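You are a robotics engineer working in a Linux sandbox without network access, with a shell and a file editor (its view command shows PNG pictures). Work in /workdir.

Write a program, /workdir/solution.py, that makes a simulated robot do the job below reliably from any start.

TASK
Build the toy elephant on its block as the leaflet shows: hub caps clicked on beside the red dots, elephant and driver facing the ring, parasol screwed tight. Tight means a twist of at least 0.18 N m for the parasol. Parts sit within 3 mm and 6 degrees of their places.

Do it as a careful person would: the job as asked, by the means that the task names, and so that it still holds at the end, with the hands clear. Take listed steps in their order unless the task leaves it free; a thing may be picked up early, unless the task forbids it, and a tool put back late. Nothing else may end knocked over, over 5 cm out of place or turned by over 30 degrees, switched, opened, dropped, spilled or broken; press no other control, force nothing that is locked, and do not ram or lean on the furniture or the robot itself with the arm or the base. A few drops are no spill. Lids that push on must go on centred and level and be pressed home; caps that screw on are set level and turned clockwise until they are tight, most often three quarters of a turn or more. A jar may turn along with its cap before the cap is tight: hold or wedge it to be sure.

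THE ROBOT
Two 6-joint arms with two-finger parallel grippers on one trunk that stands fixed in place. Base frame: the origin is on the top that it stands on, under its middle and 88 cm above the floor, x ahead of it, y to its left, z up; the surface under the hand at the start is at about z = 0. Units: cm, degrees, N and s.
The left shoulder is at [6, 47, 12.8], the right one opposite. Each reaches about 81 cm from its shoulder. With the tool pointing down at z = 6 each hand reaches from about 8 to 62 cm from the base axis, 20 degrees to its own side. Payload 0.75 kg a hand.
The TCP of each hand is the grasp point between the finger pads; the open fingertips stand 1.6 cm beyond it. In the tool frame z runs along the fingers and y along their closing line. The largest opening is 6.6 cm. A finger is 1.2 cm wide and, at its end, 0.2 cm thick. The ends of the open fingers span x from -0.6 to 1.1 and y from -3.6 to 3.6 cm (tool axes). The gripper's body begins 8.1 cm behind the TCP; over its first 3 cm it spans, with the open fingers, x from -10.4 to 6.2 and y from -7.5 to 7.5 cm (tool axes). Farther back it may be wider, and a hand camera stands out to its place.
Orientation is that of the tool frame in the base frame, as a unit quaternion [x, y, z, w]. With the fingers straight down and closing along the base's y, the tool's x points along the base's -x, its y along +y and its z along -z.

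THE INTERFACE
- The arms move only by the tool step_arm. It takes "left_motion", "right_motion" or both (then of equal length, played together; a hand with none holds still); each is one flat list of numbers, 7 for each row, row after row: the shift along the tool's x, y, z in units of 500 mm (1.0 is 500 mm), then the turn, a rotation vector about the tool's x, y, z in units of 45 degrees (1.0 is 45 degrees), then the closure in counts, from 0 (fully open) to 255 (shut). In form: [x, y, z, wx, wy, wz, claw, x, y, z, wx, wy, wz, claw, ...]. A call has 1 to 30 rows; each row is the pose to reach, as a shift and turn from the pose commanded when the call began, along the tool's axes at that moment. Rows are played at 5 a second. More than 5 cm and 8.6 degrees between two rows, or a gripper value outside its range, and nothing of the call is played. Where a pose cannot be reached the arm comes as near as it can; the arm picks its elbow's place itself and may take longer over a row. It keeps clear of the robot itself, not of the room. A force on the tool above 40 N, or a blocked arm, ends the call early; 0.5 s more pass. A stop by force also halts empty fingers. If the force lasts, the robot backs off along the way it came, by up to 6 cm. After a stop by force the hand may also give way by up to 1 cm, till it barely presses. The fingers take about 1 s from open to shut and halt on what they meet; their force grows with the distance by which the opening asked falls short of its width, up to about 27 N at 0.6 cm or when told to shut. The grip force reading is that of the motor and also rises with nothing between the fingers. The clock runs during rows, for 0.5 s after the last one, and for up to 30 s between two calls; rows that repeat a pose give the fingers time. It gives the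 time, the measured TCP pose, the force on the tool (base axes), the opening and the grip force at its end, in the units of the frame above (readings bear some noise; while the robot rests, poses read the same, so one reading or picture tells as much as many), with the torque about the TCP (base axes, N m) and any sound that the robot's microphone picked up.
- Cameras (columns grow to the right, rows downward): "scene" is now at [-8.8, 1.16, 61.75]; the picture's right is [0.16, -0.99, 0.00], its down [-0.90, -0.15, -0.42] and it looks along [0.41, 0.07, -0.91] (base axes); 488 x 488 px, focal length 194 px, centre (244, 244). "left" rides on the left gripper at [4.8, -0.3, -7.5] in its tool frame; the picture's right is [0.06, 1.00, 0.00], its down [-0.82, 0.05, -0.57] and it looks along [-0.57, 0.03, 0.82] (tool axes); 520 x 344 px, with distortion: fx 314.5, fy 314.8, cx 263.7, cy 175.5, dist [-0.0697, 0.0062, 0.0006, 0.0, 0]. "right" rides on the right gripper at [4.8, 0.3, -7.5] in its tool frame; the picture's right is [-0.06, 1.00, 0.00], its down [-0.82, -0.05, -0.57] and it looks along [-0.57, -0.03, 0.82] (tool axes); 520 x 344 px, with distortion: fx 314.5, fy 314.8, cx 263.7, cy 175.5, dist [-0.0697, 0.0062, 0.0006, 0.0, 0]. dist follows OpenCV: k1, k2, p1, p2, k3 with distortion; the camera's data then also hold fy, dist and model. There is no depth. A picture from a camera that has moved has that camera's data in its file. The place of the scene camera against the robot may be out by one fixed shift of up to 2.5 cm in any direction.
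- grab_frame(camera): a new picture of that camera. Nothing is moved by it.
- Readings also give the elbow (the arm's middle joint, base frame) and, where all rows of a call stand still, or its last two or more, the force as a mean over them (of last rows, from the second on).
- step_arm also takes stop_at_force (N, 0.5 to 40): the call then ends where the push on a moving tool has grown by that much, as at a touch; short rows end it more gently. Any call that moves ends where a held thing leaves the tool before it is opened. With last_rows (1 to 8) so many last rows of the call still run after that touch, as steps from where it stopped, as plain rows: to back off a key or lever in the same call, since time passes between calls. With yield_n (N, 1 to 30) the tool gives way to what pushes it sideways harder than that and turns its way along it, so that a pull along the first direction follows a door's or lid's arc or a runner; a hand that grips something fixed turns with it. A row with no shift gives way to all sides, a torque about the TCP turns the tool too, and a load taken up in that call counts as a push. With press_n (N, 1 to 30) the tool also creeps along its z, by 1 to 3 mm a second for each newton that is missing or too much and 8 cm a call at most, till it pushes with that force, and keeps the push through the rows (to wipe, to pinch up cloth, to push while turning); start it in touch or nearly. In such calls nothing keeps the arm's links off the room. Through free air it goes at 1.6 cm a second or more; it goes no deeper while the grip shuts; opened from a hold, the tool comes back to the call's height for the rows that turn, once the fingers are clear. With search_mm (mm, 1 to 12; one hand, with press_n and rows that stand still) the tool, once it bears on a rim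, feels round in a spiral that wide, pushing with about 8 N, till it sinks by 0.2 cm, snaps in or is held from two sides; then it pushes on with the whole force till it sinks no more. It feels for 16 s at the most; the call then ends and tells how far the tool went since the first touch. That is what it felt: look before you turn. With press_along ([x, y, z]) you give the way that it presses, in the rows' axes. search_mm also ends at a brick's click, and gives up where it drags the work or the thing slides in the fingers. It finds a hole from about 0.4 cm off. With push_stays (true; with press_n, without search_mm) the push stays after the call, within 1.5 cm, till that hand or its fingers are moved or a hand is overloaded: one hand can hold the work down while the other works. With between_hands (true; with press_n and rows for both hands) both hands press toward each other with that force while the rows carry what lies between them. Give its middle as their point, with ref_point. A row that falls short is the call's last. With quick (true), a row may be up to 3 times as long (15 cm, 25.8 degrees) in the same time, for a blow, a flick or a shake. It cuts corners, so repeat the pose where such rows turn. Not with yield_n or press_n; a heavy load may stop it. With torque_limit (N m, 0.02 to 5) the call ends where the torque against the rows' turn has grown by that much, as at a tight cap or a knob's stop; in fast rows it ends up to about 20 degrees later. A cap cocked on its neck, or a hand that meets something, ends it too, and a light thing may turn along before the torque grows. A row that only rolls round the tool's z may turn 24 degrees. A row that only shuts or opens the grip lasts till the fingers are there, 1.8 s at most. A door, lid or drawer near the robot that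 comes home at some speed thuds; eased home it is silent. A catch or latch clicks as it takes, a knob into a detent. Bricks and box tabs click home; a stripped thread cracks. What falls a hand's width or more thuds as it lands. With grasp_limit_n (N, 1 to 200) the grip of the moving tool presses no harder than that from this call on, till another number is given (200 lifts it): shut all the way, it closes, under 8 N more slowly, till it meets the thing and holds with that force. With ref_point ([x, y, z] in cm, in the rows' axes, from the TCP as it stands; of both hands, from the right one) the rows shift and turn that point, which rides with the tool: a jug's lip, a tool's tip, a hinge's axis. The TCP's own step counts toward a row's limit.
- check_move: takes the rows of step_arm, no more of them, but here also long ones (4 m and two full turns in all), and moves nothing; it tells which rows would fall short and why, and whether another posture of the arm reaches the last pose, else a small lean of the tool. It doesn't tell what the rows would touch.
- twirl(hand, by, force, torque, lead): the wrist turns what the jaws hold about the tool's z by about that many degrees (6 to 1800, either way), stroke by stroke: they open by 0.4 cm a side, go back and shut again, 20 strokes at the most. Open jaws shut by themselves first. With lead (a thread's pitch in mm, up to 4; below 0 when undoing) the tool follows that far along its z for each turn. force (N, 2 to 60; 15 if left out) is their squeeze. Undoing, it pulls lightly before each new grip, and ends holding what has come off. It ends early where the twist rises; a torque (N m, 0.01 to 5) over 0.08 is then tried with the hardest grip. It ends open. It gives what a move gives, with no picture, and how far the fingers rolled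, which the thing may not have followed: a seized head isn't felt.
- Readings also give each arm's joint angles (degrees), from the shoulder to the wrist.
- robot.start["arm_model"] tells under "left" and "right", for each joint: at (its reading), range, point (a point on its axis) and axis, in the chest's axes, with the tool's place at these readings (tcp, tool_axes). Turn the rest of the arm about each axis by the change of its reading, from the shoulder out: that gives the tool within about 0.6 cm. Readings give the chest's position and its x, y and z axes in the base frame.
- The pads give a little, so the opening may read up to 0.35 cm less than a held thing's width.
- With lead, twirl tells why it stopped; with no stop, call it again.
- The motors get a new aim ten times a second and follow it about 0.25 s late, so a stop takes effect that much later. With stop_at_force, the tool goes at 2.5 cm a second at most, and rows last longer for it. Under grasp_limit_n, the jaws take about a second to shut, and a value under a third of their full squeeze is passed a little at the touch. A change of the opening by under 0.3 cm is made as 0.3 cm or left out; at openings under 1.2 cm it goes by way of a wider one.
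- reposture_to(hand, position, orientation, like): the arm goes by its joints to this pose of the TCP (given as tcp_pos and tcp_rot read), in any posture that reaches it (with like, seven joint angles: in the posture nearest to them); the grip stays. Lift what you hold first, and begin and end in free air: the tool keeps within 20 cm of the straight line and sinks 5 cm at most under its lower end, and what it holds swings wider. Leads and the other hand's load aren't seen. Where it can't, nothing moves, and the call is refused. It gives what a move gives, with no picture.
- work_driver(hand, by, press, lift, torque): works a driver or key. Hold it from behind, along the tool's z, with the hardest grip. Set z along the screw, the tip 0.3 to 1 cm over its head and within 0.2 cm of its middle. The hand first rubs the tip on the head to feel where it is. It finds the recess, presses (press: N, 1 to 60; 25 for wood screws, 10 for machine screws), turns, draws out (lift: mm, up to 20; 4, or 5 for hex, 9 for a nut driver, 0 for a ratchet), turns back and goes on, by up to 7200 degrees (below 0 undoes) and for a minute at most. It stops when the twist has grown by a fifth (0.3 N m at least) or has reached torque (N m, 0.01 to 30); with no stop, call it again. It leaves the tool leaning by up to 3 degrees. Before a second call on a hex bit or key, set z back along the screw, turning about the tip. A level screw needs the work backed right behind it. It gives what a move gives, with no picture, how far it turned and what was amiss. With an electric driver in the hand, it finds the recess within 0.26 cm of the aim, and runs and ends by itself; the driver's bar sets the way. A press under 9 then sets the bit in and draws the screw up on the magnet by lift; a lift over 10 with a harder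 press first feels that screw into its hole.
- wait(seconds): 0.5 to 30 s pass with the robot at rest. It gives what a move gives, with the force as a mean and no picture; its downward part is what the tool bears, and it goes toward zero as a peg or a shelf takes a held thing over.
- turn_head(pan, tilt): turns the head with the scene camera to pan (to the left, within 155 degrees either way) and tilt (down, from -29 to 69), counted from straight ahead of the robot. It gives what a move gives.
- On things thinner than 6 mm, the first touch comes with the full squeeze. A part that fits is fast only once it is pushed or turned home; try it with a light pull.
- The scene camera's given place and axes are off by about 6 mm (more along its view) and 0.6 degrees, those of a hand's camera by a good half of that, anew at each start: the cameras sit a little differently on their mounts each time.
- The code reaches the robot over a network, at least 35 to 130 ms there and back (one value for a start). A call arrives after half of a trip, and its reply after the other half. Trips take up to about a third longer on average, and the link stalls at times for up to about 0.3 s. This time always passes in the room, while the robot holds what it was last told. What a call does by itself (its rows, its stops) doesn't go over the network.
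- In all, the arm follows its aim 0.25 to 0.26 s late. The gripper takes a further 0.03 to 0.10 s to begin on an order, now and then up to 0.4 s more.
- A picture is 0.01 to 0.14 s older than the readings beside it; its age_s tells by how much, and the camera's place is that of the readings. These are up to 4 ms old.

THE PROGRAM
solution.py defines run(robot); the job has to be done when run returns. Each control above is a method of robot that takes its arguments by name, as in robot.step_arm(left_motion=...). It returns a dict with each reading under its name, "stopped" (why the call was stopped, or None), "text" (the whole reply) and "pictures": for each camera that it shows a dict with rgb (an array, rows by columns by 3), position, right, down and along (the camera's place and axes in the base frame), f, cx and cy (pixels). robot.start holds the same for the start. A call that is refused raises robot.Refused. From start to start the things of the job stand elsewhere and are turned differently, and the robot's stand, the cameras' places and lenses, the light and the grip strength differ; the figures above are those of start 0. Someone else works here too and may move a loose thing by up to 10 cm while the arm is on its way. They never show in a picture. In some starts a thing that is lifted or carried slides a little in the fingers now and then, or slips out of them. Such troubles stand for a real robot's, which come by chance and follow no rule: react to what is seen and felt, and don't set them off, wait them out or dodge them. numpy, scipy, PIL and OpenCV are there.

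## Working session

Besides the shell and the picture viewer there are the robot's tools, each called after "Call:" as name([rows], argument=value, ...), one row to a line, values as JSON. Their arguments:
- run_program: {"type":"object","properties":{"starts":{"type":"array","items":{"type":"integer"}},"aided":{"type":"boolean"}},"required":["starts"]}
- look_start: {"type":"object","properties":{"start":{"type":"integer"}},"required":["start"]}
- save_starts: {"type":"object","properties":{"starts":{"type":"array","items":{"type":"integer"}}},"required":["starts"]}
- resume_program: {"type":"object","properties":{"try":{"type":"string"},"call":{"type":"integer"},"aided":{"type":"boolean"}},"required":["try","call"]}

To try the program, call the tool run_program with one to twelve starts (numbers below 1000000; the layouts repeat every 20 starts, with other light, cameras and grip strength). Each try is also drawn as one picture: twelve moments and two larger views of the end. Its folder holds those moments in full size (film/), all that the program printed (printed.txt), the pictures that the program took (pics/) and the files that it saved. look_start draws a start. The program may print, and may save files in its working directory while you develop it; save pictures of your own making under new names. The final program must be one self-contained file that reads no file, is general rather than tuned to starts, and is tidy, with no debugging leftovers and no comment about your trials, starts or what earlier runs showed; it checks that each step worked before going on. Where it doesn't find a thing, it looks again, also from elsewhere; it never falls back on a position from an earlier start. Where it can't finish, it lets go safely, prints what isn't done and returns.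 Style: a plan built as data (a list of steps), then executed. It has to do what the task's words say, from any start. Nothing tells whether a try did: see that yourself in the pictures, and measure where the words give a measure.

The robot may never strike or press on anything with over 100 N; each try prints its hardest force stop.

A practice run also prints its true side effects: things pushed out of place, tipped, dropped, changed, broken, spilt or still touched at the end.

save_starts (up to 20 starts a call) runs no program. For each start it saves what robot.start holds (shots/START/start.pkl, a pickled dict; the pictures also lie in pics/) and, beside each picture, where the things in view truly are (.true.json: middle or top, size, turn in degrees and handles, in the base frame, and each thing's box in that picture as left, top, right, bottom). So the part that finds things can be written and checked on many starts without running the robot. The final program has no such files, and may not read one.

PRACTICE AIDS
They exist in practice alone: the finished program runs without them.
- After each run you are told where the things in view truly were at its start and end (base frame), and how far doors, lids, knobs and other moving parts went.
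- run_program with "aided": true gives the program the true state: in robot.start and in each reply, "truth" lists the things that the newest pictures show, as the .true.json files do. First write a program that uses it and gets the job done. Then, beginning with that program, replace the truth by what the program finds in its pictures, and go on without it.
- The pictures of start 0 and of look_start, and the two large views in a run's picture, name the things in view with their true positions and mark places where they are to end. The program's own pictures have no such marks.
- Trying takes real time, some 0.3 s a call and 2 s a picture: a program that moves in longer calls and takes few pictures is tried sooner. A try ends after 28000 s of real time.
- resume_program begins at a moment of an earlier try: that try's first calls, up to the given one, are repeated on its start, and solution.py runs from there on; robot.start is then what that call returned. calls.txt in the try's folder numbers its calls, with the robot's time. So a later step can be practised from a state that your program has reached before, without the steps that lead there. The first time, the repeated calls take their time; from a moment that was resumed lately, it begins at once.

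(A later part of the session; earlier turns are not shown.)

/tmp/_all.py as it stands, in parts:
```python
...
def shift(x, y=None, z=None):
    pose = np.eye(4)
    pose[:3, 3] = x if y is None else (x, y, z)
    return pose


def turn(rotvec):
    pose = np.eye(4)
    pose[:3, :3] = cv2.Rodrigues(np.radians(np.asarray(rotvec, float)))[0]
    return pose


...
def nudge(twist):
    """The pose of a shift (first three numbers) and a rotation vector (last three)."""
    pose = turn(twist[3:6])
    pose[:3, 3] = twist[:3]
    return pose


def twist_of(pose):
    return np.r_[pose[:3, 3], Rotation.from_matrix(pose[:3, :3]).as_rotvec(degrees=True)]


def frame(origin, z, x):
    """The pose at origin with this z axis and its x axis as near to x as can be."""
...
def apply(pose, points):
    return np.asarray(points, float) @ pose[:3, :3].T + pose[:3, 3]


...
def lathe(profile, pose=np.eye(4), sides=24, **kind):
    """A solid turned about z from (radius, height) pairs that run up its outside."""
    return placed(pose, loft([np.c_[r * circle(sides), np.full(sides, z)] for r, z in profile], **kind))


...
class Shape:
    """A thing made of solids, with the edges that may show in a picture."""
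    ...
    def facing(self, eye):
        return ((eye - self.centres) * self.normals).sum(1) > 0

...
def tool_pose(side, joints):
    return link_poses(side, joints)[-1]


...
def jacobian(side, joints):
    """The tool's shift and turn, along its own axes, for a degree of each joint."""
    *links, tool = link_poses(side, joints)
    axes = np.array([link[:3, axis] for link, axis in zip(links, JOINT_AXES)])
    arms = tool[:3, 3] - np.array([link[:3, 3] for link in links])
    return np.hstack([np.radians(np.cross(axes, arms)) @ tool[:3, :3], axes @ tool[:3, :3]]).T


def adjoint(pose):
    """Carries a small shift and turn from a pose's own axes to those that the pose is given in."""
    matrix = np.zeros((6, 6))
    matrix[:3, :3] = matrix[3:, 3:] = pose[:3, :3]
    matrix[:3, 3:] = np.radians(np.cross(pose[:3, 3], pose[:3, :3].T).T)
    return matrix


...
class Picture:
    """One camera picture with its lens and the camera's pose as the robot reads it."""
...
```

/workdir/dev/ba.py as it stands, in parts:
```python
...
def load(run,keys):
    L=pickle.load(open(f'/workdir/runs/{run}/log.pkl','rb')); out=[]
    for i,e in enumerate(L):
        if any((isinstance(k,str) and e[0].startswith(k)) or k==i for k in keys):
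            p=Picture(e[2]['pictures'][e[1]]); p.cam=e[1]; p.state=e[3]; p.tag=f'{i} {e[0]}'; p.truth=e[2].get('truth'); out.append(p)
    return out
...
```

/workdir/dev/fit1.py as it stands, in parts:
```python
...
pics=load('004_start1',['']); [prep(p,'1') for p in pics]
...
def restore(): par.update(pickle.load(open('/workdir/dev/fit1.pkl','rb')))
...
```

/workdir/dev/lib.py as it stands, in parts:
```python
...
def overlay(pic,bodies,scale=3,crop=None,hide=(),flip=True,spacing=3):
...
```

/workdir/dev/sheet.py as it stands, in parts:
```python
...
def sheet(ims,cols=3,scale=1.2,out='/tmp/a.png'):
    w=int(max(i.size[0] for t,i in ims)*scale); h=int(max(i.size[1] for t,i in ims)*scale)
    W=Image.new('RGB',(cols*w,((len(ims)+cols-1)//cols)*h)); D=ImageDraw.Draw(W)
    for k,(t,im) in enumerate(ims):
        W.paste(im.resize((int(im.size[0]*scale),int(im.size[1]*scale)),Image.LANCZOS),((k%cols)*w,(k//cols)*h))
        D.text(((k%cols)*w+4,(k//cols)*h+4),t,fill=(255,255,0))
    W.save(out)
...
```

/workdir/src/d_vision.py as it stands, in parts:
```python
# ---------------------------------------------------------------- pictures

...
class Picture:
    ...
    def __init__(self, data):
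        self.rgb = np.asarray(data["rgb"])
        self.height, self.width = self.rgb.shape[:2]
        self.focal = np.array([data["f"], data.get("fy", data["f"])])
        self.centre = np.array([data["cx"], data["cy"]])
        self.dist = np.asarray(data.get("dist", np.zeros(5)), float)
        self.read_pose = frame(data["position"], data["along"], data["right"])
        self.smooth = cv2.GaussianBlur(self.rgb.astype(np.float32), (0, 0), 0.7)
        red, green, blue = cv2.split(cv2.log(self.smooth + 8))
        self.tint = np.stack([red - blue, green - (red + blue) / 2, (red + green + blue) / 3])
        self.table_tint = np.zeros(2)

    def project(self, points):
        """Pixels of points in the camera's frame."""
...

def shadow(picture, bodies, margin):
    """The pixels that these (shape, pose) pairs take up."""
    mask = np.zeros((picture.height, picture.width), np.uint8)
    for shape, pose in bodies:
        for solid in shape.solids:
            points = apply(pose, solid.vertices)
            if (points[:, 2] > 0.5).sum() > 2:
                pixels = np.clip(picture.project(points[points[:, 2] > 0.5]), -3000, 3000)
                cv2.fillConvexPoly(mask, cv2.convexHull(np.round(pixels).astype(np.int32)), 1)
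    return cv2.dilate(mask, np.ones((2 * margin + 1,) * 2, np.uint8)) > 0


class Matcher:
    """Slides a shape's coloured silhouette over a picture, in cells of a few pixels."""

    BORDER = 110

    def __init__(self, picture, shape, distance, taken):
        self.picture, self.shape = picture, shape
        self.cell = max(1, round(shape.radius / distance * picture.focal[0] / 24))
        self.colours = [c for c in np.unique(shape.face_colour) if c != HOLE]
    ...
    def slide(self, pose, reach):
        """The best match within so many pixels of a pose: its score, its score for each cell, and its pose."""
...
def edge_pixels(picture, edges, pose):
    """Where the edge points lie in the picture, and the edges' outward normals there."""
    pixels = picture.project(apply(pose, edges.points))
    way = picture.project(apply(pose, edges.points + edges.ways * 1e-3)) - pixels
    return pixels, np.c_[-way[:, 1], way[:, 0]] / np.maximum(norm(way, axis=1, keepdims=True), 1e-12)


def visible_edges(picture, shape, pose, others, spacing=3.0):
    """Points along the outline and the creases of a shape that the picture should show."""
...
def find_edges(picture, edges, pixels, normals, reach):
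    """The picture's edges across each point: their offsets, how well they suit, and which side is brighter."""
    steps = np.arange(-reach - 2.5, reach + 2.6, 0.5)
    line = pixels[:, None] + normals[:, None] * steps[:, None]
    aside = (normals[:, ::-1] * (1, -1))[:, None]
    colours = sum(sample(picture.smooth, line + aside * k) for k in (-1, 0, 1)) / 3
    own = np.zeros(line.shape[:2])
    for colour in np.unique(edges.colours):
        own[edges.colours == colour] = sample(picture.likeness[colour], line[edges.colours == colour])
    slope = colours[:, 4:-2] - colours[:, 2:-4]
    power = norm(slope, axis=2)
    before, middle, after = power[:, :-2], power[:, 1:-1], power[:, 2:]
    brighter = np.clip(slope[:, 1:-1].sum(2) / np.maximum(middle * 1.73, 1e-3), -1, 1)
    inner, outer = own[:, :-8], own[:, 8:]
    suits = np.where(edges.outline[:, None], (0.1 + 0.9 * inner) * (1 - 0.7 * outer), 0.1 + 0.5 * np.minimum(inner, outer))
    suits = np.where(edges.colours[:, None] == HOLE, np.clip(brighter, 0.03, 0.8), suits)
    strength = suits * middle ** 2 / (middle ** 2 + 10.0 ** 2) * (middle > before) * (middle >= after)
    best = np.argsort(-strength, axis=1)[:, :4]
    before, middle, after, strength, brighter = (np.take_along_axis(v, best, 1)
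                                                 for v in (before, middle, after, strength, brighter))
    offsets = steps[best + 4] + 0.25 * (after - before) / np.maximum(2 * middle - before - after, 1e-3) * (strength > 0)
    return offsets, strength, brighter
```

View /tmp/a.png

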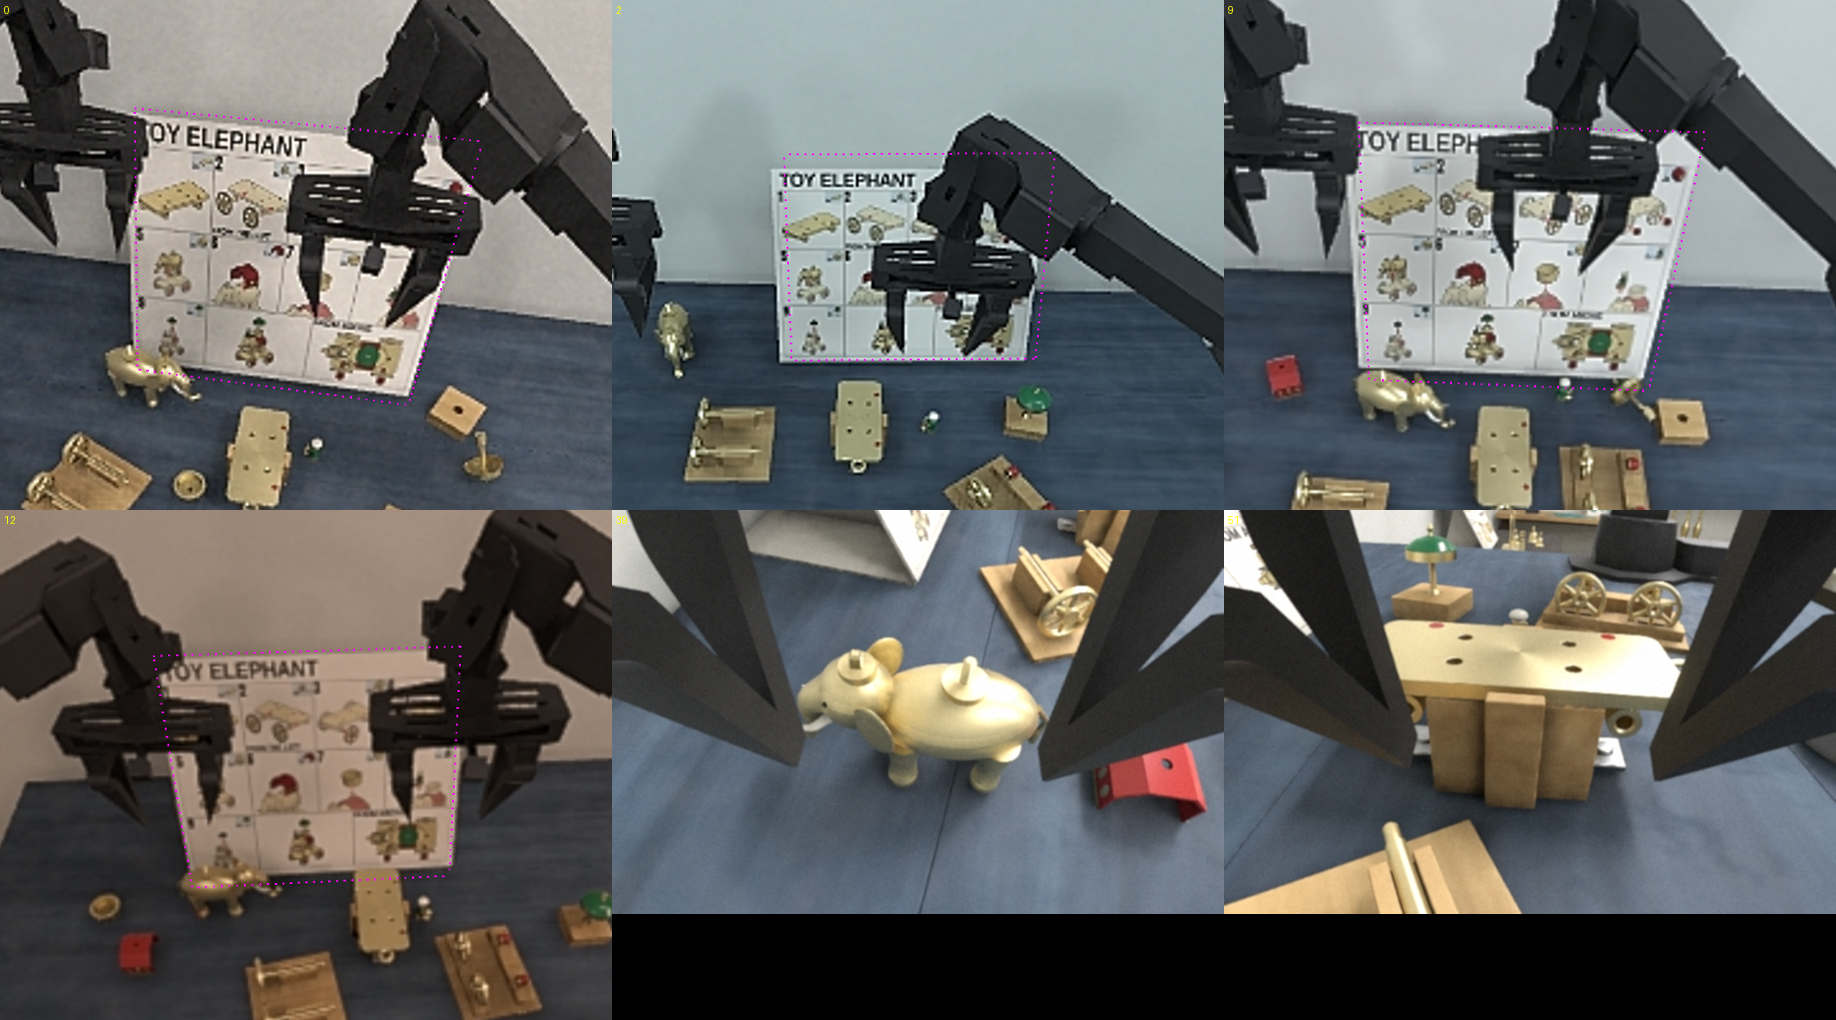

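```bash
cd /workdir; cat > src/e_belief.py <<'E'
# ---------------------------------------------------------------- what is known, and how well


def spread_of(shifts, turns, axes=np.eye(3)):
    """The covariance of a pose, from standard deviations along and about three axes."""
    return block_diag(*(axes @ np.diag(np.broadcast_to(v, 3) ** 2.0) @ axes.T for v in (shifts, turns)))


class Node:
    """A pose in its parent's frame, or in the base frame."""

    def __init__(self, local=np.eye(4), parent=None):
        self.local, self.parent, self.slot = local, parent, None

    @property
    def pose(self):
        return self.local if self.parent is None else self.parent.pose @ self.local

    def effect(self):
        return np.eye(6)

    def correct(self, change):
        self.local = self.local @ nudge(change)


class Linkage(Node):
    """An arm whose joints truly stand at fixed offsets from their readings."""

    def __init__(self, side):
        super().__init__()
        self.side, self.joints, self.offsets = side, np.zeros(6), np.zeros(6)

    def effect(self):
        return jacobian(self.side, self.joints + self.offsets)

    def correct(self, change):
        self.offsets = self.offsets + change
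        self.local = tool_pose(self.side, self.joints + self.offsets)


class Belief:
    """A Kalman filter over a tree of poses: the arms, the cameras and the things."""

    def __init__(self):
        self.nodes, self.cov = [], np.zeros((0, 0))

    def add(self, node, spread=np.zeros((6, 6))):
        node.slot = slice(len(self.cov), len(self.cov) + 6)
        self.nodes.append(node)
        self.cov = block_diag(self.cov, spread)
        return node

    def slopes(self, node):
        """How a node's pose, along its own axes, depends on every unknown."""
        if node is None:
            return np.zeros((6, len(self.cov)))
        slopes = adjoint(inv(node.local)) @ self.slopes(node.parent)
        slopes[:, node.slot] += node.effect()
        return slopes

    def relative(self, base, node):
        """A node's pose in another's frame, how it depends on the unknowns, and its covariance."""
        pose = node.pose if base is None else inv(base.pose) @ node.pose
        slopes = self.slopes(node) - adjoint(inv(pose)) @ self.slopes(base)
        return pose, slopes, slopes @ self.cov @ slopes.T

    def learn(self, slopes, before, change, after):
        """Takes in that a quantity of covariance `before` was found changed, with covariance `after`."""
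        gain = self.cov @ np.linalg.solve(before, slopes).T
        self.cov = self.cov - gain @ (before - after) @ gain.T
        self.cov = (self.cov + self.cov.T) / 2
        for node in self.nodes:
            node.correct(gain[node.slot] @ change)

    def constrain(self, base, node, twists, values, noise):
        """Takes in that some combinations of a node's shift and turn against another have these values."""
        slopes = np.atleast_2d(twists) @ self.relative(base, node)[1]
        noise = np.diag(np.broadcast_to(noise, len(slopes)) ** 2.0)
        self.learn(slopes, slopes @ self.cov @ slopes.T + noise, np.atleast_1d(values), 0 * noise)

    def loosen(self, node, spread):
        self.cov[node.slot, node.slot] += spread

    def fade(self, node, kept, spread):
        """Lets a node drift back toward its parent's pose and its usual covariance."""
        node.local = nudge(twist_of(node.local) * kept)
        self.cov[node.slot] *= kept
        self.cov[:, node.slot] *= kept
        self.loosen(node, spread * (1 - kept ** 2))

    def reset(self, node, parent, local, spread):
        node.parent, node.local = parent, local
        self.cov[node.slot] = self.cov[:, node.slot] = 0
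        self.loosen(node, spread)

    def attach(self, node, parent):
        """From now on the node rides with this parent."""
        local, slopes, _ = self.relative(parent, node)
        change = np.eye(len(self.cov))
        change[node.slot] = slopes
        node.parent, node.local, self.cov = parent, local, change @ self.cov @ change.T


# ---------------------------------------------------------------- fitting a shape to a picture

Fit = namedtuple("Fit", "change spread share support points")


def pixel_slopes(picture, points, pose):
    """How the pixels of a shape's points move with its shift and turn."""
    moves = np.concatenate([np.broadcast_to(np.eye(3), (len(points), 3, 3)),
                            np.radians(np.cross(np.eye(3), points[:, None]))], 1)
    moved = picture.project(apply(pose, points[:, None] + moves * 1e-3))
    return np.swapaxes(moved - picture.project(apply(pose, points))[:, None], 1, 2) / 1e-3


def viewing_error(shape, pose):
    """The part of a fit's error that more edge points do not average out."""
    ray = inv(pose)[:3, 3] - shape.middle
    spread = spread_of(0.0008 * norm(ray), 0.1 + 0.25 / shape.radius)
    spread[:3, :3] += np.outer(ray, ray) * (0.002 + 0.004 / shape.radius) ** 2
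    lever = adjoint(shift(shape.middle))
    return lever @ spread @ lever.T


def align(picture, shape, pose, spread, others):
    """Fits a shape to the picture's edges, from a pose in the camera's frame with this covariance."""
    change, left = np.zeros(6), spread
    sway = pixel_slopes(picture, shape.middle[None], pose)[0]
    stray = np.sqrt(np.trace(sway @ spread @ sway.T) / 2)
    if stray > 5:
        matcher = Matcher(picture, shape, norm(apply(pose, shape.middle)), shadow(picture, others, 0, pose, shape))
        slid = matcher.slide(pose, 3.5 * stray)[2]
        moved = np.diff(picture.project(np.array([apply(p, shape.middle) for p in (pose, slid)])), axis=0)[0]
        gain = spread @ sway.T @ inv(sway @ spread @ sway.T + np.eye(2) * (1 + matcher.cell) ** 2)
        change, left = gain @ moved, spread - gain @ sway @ spread
    firmness = block_diag(inv(spread), 1 / 0.3 ** 2)
    random = np.random.default_rng(0)
    for _ in range(6):
        here = pose @ nudge(change)
        edges = visible_edges(picture, shape, here, others)
        if len(edges.points) < 12:
            return Fit(change, spread, 0.0, 0.0, len(edges.points))
        pixels, normals = edge_pixels(picture, edges, here)
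        slopes = np.einsum("na,nak->nk", normals, pixel_slopes(picture, edges.points, here))
        stray = np.sqrt(np.percentile(((slopes @ left) * slopes).sum(1), 80))
        offsets, strength, brighter = find_edges(picture, edges, pixels, normals, int(np.clip(2.8 * stray + 2, 3, 16)))
        offsets = offsets + (slopes @ change)[:, None]
        width = max(0.7, 0.45 * stray)
        starts = change + random.multivariate_normal(np.zeros(6), left, 400 if stray > 1 else 1, method="eigh")
        starts[0] = change
        few = slice(None, None, len(pixels) // 200 + 1)
        misses = offsets[few] - (starts @ slopes[few].T)[..., None]
        scores = np.log(0.15 + (strength[few] * np.exp(-0.5 * (misses / width) ** 2)).sum(2)) @ edges.weights[few]
        tries = [climb(np.r_[start, 0], firmness, slopes, edges.weights, offsets, strength, brighter, width)
                 for start in starts[np.argsort(-scores)[:5]]]
        _, state, information, support = max(tries, key=lambda result: result[0])
        moved, change = np.percentile(abs(slopes @ (state[:6] - change)), 90), state[:6]
        after = inv(information)[:6, :6]
        if stray < 1.2 and moved < 0.7:
            break
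        left = left * min(0.25, (max(moved, 0.5) / stray / 2) ** 2) + after
    return Fit(change, after, support / edges.weights.sum(), support, len(edges.points))


def climb(state, firmness, slopes, weights, offsets, strength, brighter, width):
    """Moves a pose onto the nearest suitable edges; its seventh number is how far bright areas bleed out."""
    for width in np.geomspace(width, 0.7, 7):
        misses = offsets + brighter * state[6] - (slopes @ state[:6])[:, None]
        shares = strength * np.exp(-0.5 * (misses / width) ** 2)
        total = shares.sum(1) + 1e-12
        trust = weights * total / (total + 0.1)
        rows = np.c_[slopes, -(shares * brighter).sum(1) / total]
        pull = rows.T * trust / (3 * width ** 2)
        information = firmness + pull @ rows
        state = state + np.linalg.solve(information, pull @ ((shares * misses).sum(1) / total) - firmness @ state)
    score = weights @ np.log(1 + total / 0.1) / 3 - state @ firmness @ state / 2
    return score, state, information, trust.sum()


E
python3 - <<'E'
t=open('/workdir/src/d_vision.py').read()
old=t[t.index('def shadow('):t.index('class Matcher')]
new='''def shadow(picture, bodies, margin, behind=np.inf):
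    """The pixels that these (shape, pose) pairs take up, nearer than some distance."""
    mask = np.zeros((picture.height, picture.width), np.uint8)
    for shape, pose in bodies:
        points = apply(pose, shape.vertices)
        if norm(apply(pose, shape.middle)) < behind:
            faces = shape.faces[shape.facing(inv(pose)[:3, 3]) & (points[shape.faces, 2].min(1) > 0.3)]
            for corners in np.round(np.clip(picture.project(points), -3000, 3000)).astype(np.int32)[faces]:
                cv2.fillConvexPoly(mask, corners, 1)
    return cv2.dilate(mask, np.ones((2 * margin + 1,) * 2, np.uint8)) > 0


'''
t=t.replace(old,new).replace('axis=1)[:, :4]','axis=1)[:, :3 + reach // 4]')
open('/workdir/src/d_vision.py','w').write(t)
t=open('/workdir/src/e_belief.py').read()
t=t.replace('''        matcher = Matcher(picture, shape, norm(apply(pose, shape.middle)), shadow(picture, others, 0, pose, shape))
''','''        distance = norm(apply(pose, shape.middle))
        matcher = Matcher(picture, shape, distance, shadow(picture, others, 0, distance - shape.radius))
''')
open('/workdir/src/e_belief.py','w').write(t)
import json,glob,pickle
for s in range(20):
    d={}
    for f in glob.glob(f'/workdir/shots/{s}/pics/*.true.json'):
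        for t in json.load(open(f))['things']: d[t['name']]=t
    st=pickle.load(open(f'/workdir/shots/{s}/start.pkl','rb'))
    print(s,d['round seat']['foot_top_z'],d.get('toy cart',{}).get('foot_top_z'),d['parasol']['tilt'],d['parasol']['foot_top_z'],st['chest position'],st['pictures']['scene']['position'],st['head pan, tilt'])
print(st.keys())
E
```

```text
0 [0.0, 2.0] [3.6, 5.7] 141 [-1.8, 7.9] [0.01, 0.01, 12.81] [-8.8   1.16 61.75] [9.2, 65.4]
1 [0.0, 2.0] None 0 [0.6, 8.1] [0.0, 0.02, 12.8] [-8.13  0.96 62.24] [6.9, 61.7]
2 [0.0, 2.0] [3.6, 5.7] 0 [0.6, 8.1] [0.01, -0.0, 12.8] [-6.44  0.24 63.89] [1.4, 50.9]
3 [0.0, 2.0] [3.6, 5.7] 90 [0.0, 4.7] [0.01, -0.01, 12.81] [-8.36e+00 -4.00e-02  6.20e+01] [-0.3, 63.4]
4 [0.0, 2.0] [3.6, 5.7] 90 [0.0, 4.7] [-0.0, -0.01, 12.8] [-8.32 -1.11 62.1 ] [-8.3, 62.7]
5 [0.0, 2.0] [3.6, 5.7] 90 [0.0, 4.7] [0.01, 0.02, 12.79] [-7.78  0.27 62.5 ] [1.8, 59.9]
6 [0.0, 2.0] [3.6, 5.7] 90 [0.0, 4.7] [0.02, 0.01, 12.81] [-9.29  0.11 61.34] [0.9, 68.8]
7 [0.0, 2.0] None 140 [-1.4, 7.4] [-0.0, 0.02, 12.81] [-6.77  0.51 63.51] [3.2, 53.2]
8 [0.0, 2.0] [3.6, 5.7] 90 [0.0, 4.7] [0.0, -0.0, 12.8] [-6.93  1.04 63.4 ] [6.6, 54.0]
9 [0.0, 2.0] [3.6, 5.7] 90 [0.0, 4.7] [0.0, -0.01, 12.8] [-8.19  0.38 62.16] [2.8, 62.4]
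10 [0.0, 2.0] [3.6, 5.7] 90 [0.0, 4.7] [-0.01, -0.0, 12.78] [-6.62  0.95 63.74] [5.8, 51.8]
11 [0.0, 2.0] [3.6, 5.7] 90 [0.0, 4.7] [0.02, -0.01, 12.79] [-9.3  -0.34 61.35] [-2.8, 68.8]
12 [0.0, 2.0] [3.6, 5.7] 0 [0.6, 8.1] [0.01, -0.0, 12.79] [-7.62 -0.49 62.66] [-3.3, 58.8]
13 [0.0, 2.0] [3.6, 5.7] 90 [0.0, 4.7] [-0.02, 0.0, 12.78] [-9.32  0.55 61.34] [4.6, 68.8]
14 [0.0, 2.0] [3.6, 5.7] 90 [0.0, 4.7] [0.01, 0.01, 12.79] [-7.19  0.29 63.06] [1.9, 56.1]
15 [0.0, 2.0] [3.6, 5.7] 90 [0.0, 4.7] [0.01, -0.0, 12.8] [-5.93  0.45 64.59] [2.6, 46.9]
16 [0.0, 2.0] [3.6, 5.7] 90 [0.0, 4.7] [0.02, -0.0, 12.81] [-8.59  0.4  61.84] [3.1, 64.7]
17 [0.0, 2.0] [3.6, 5.7] 90 [0.0, 4.7] [-0.02, 0.0, 12.81] [-8.05 -1.35 62.35] [-9.6, 60.9]
18 [0.0, 2.0] [3.6, 5.7] 90 [0.0, 4.7] [-0.0, 0.0, 12.81] [-7.55  0.5  62.72] [3.4, 58.4]
19 [0.0, 2.0] [3.6, 5.7] 90 [0.0, 4.7] [0.0, -0.0, 12.81] [-9.27 -0.22 61.36] [-1.8, 68.6]
dict_keys(['stopped', 'text', 'clock', 'left_tcp_pos', 'left_tcp_rot', 'left_ft_force', 'left_torque', 'left_opening', 'left_grip_force', 'left_joint angles', 'left_elbow', 'right_tcp_pos', 'right_tcp_rot', 'right_ft_force', 'right_torque', 'right_opening', 'right_grip_force', 'right_joint angles', 'right_elbow', 'chest position', 'chest axes', 'head pan, tilt', 'pictures', 'arm_model'])
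```

```bash
cd /workdir; df -h . | tail -1; cat >> src/c_models.py <<'E'


def hand_solids():
    """The gripper's rail, motor and cameras, in the tool's frame."""
    return [box((-2.5, -7.5, -10.2), (2.5, 7.5, -7.2), colour=BLACK),
            box((-3.0, -3.0, -23.0), (3.0, 3.0, -10.2), colour=BLACK),
            box((-10.6, -2.3, -14.0), (-3.0, 2.3, -10.0), colour=BLACK),
            box((4.2, -1.2, -9.6), (6.3, 1.2, -7.4), colour=BLACK)]


def mast_solids():
    """The robot's mast and the feet of its arms, in the base frame."""
    return [lathe([(5.2, 0), (5.2, 4.5), (3.6, 4.6), (3.4, 11.0), (2.4, 11.1), (2.4, 40.0)], colour=BLACK),
            *(lathe([(9.0, 0), (9.0, 1.5), (6.5, 1.6), (6.5, 17.0)], shift(x, y, 0), colour=BLACK)
              for x, y, _ in SHOULDER.values())]


@lru_cache(maxsize=64)
def shape_of(solids, *sizes):
    return Shape(*solids(*sizes))


E
cat > /tmp/l.py <<'E'
import sys; sys.path.insert(0,'/workdir/dev')
from fit1 import *
restore()
sh=shape_of(mast_solids); ims=[]
for i in (3,6,20,21,37,41,50,12):
    p=pics[i]; ims.append((str(i),overlay(p,[(sh,inv(p.campose(par)))],1)))
st=pickle.load(open(f'shots/0/start.pkl','rb')); p=Picture(st['pictures']['scene']); ims.append(('s',overlay(p,[(sh,inv(p.read_pose))],1,flip=False).crop((0,140,488,484))))
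sheet(ims,3,1.1)
E
python3 /tmp/l.py
```

```text
/dev/vda        252G  1.7G   80G   3% /
```

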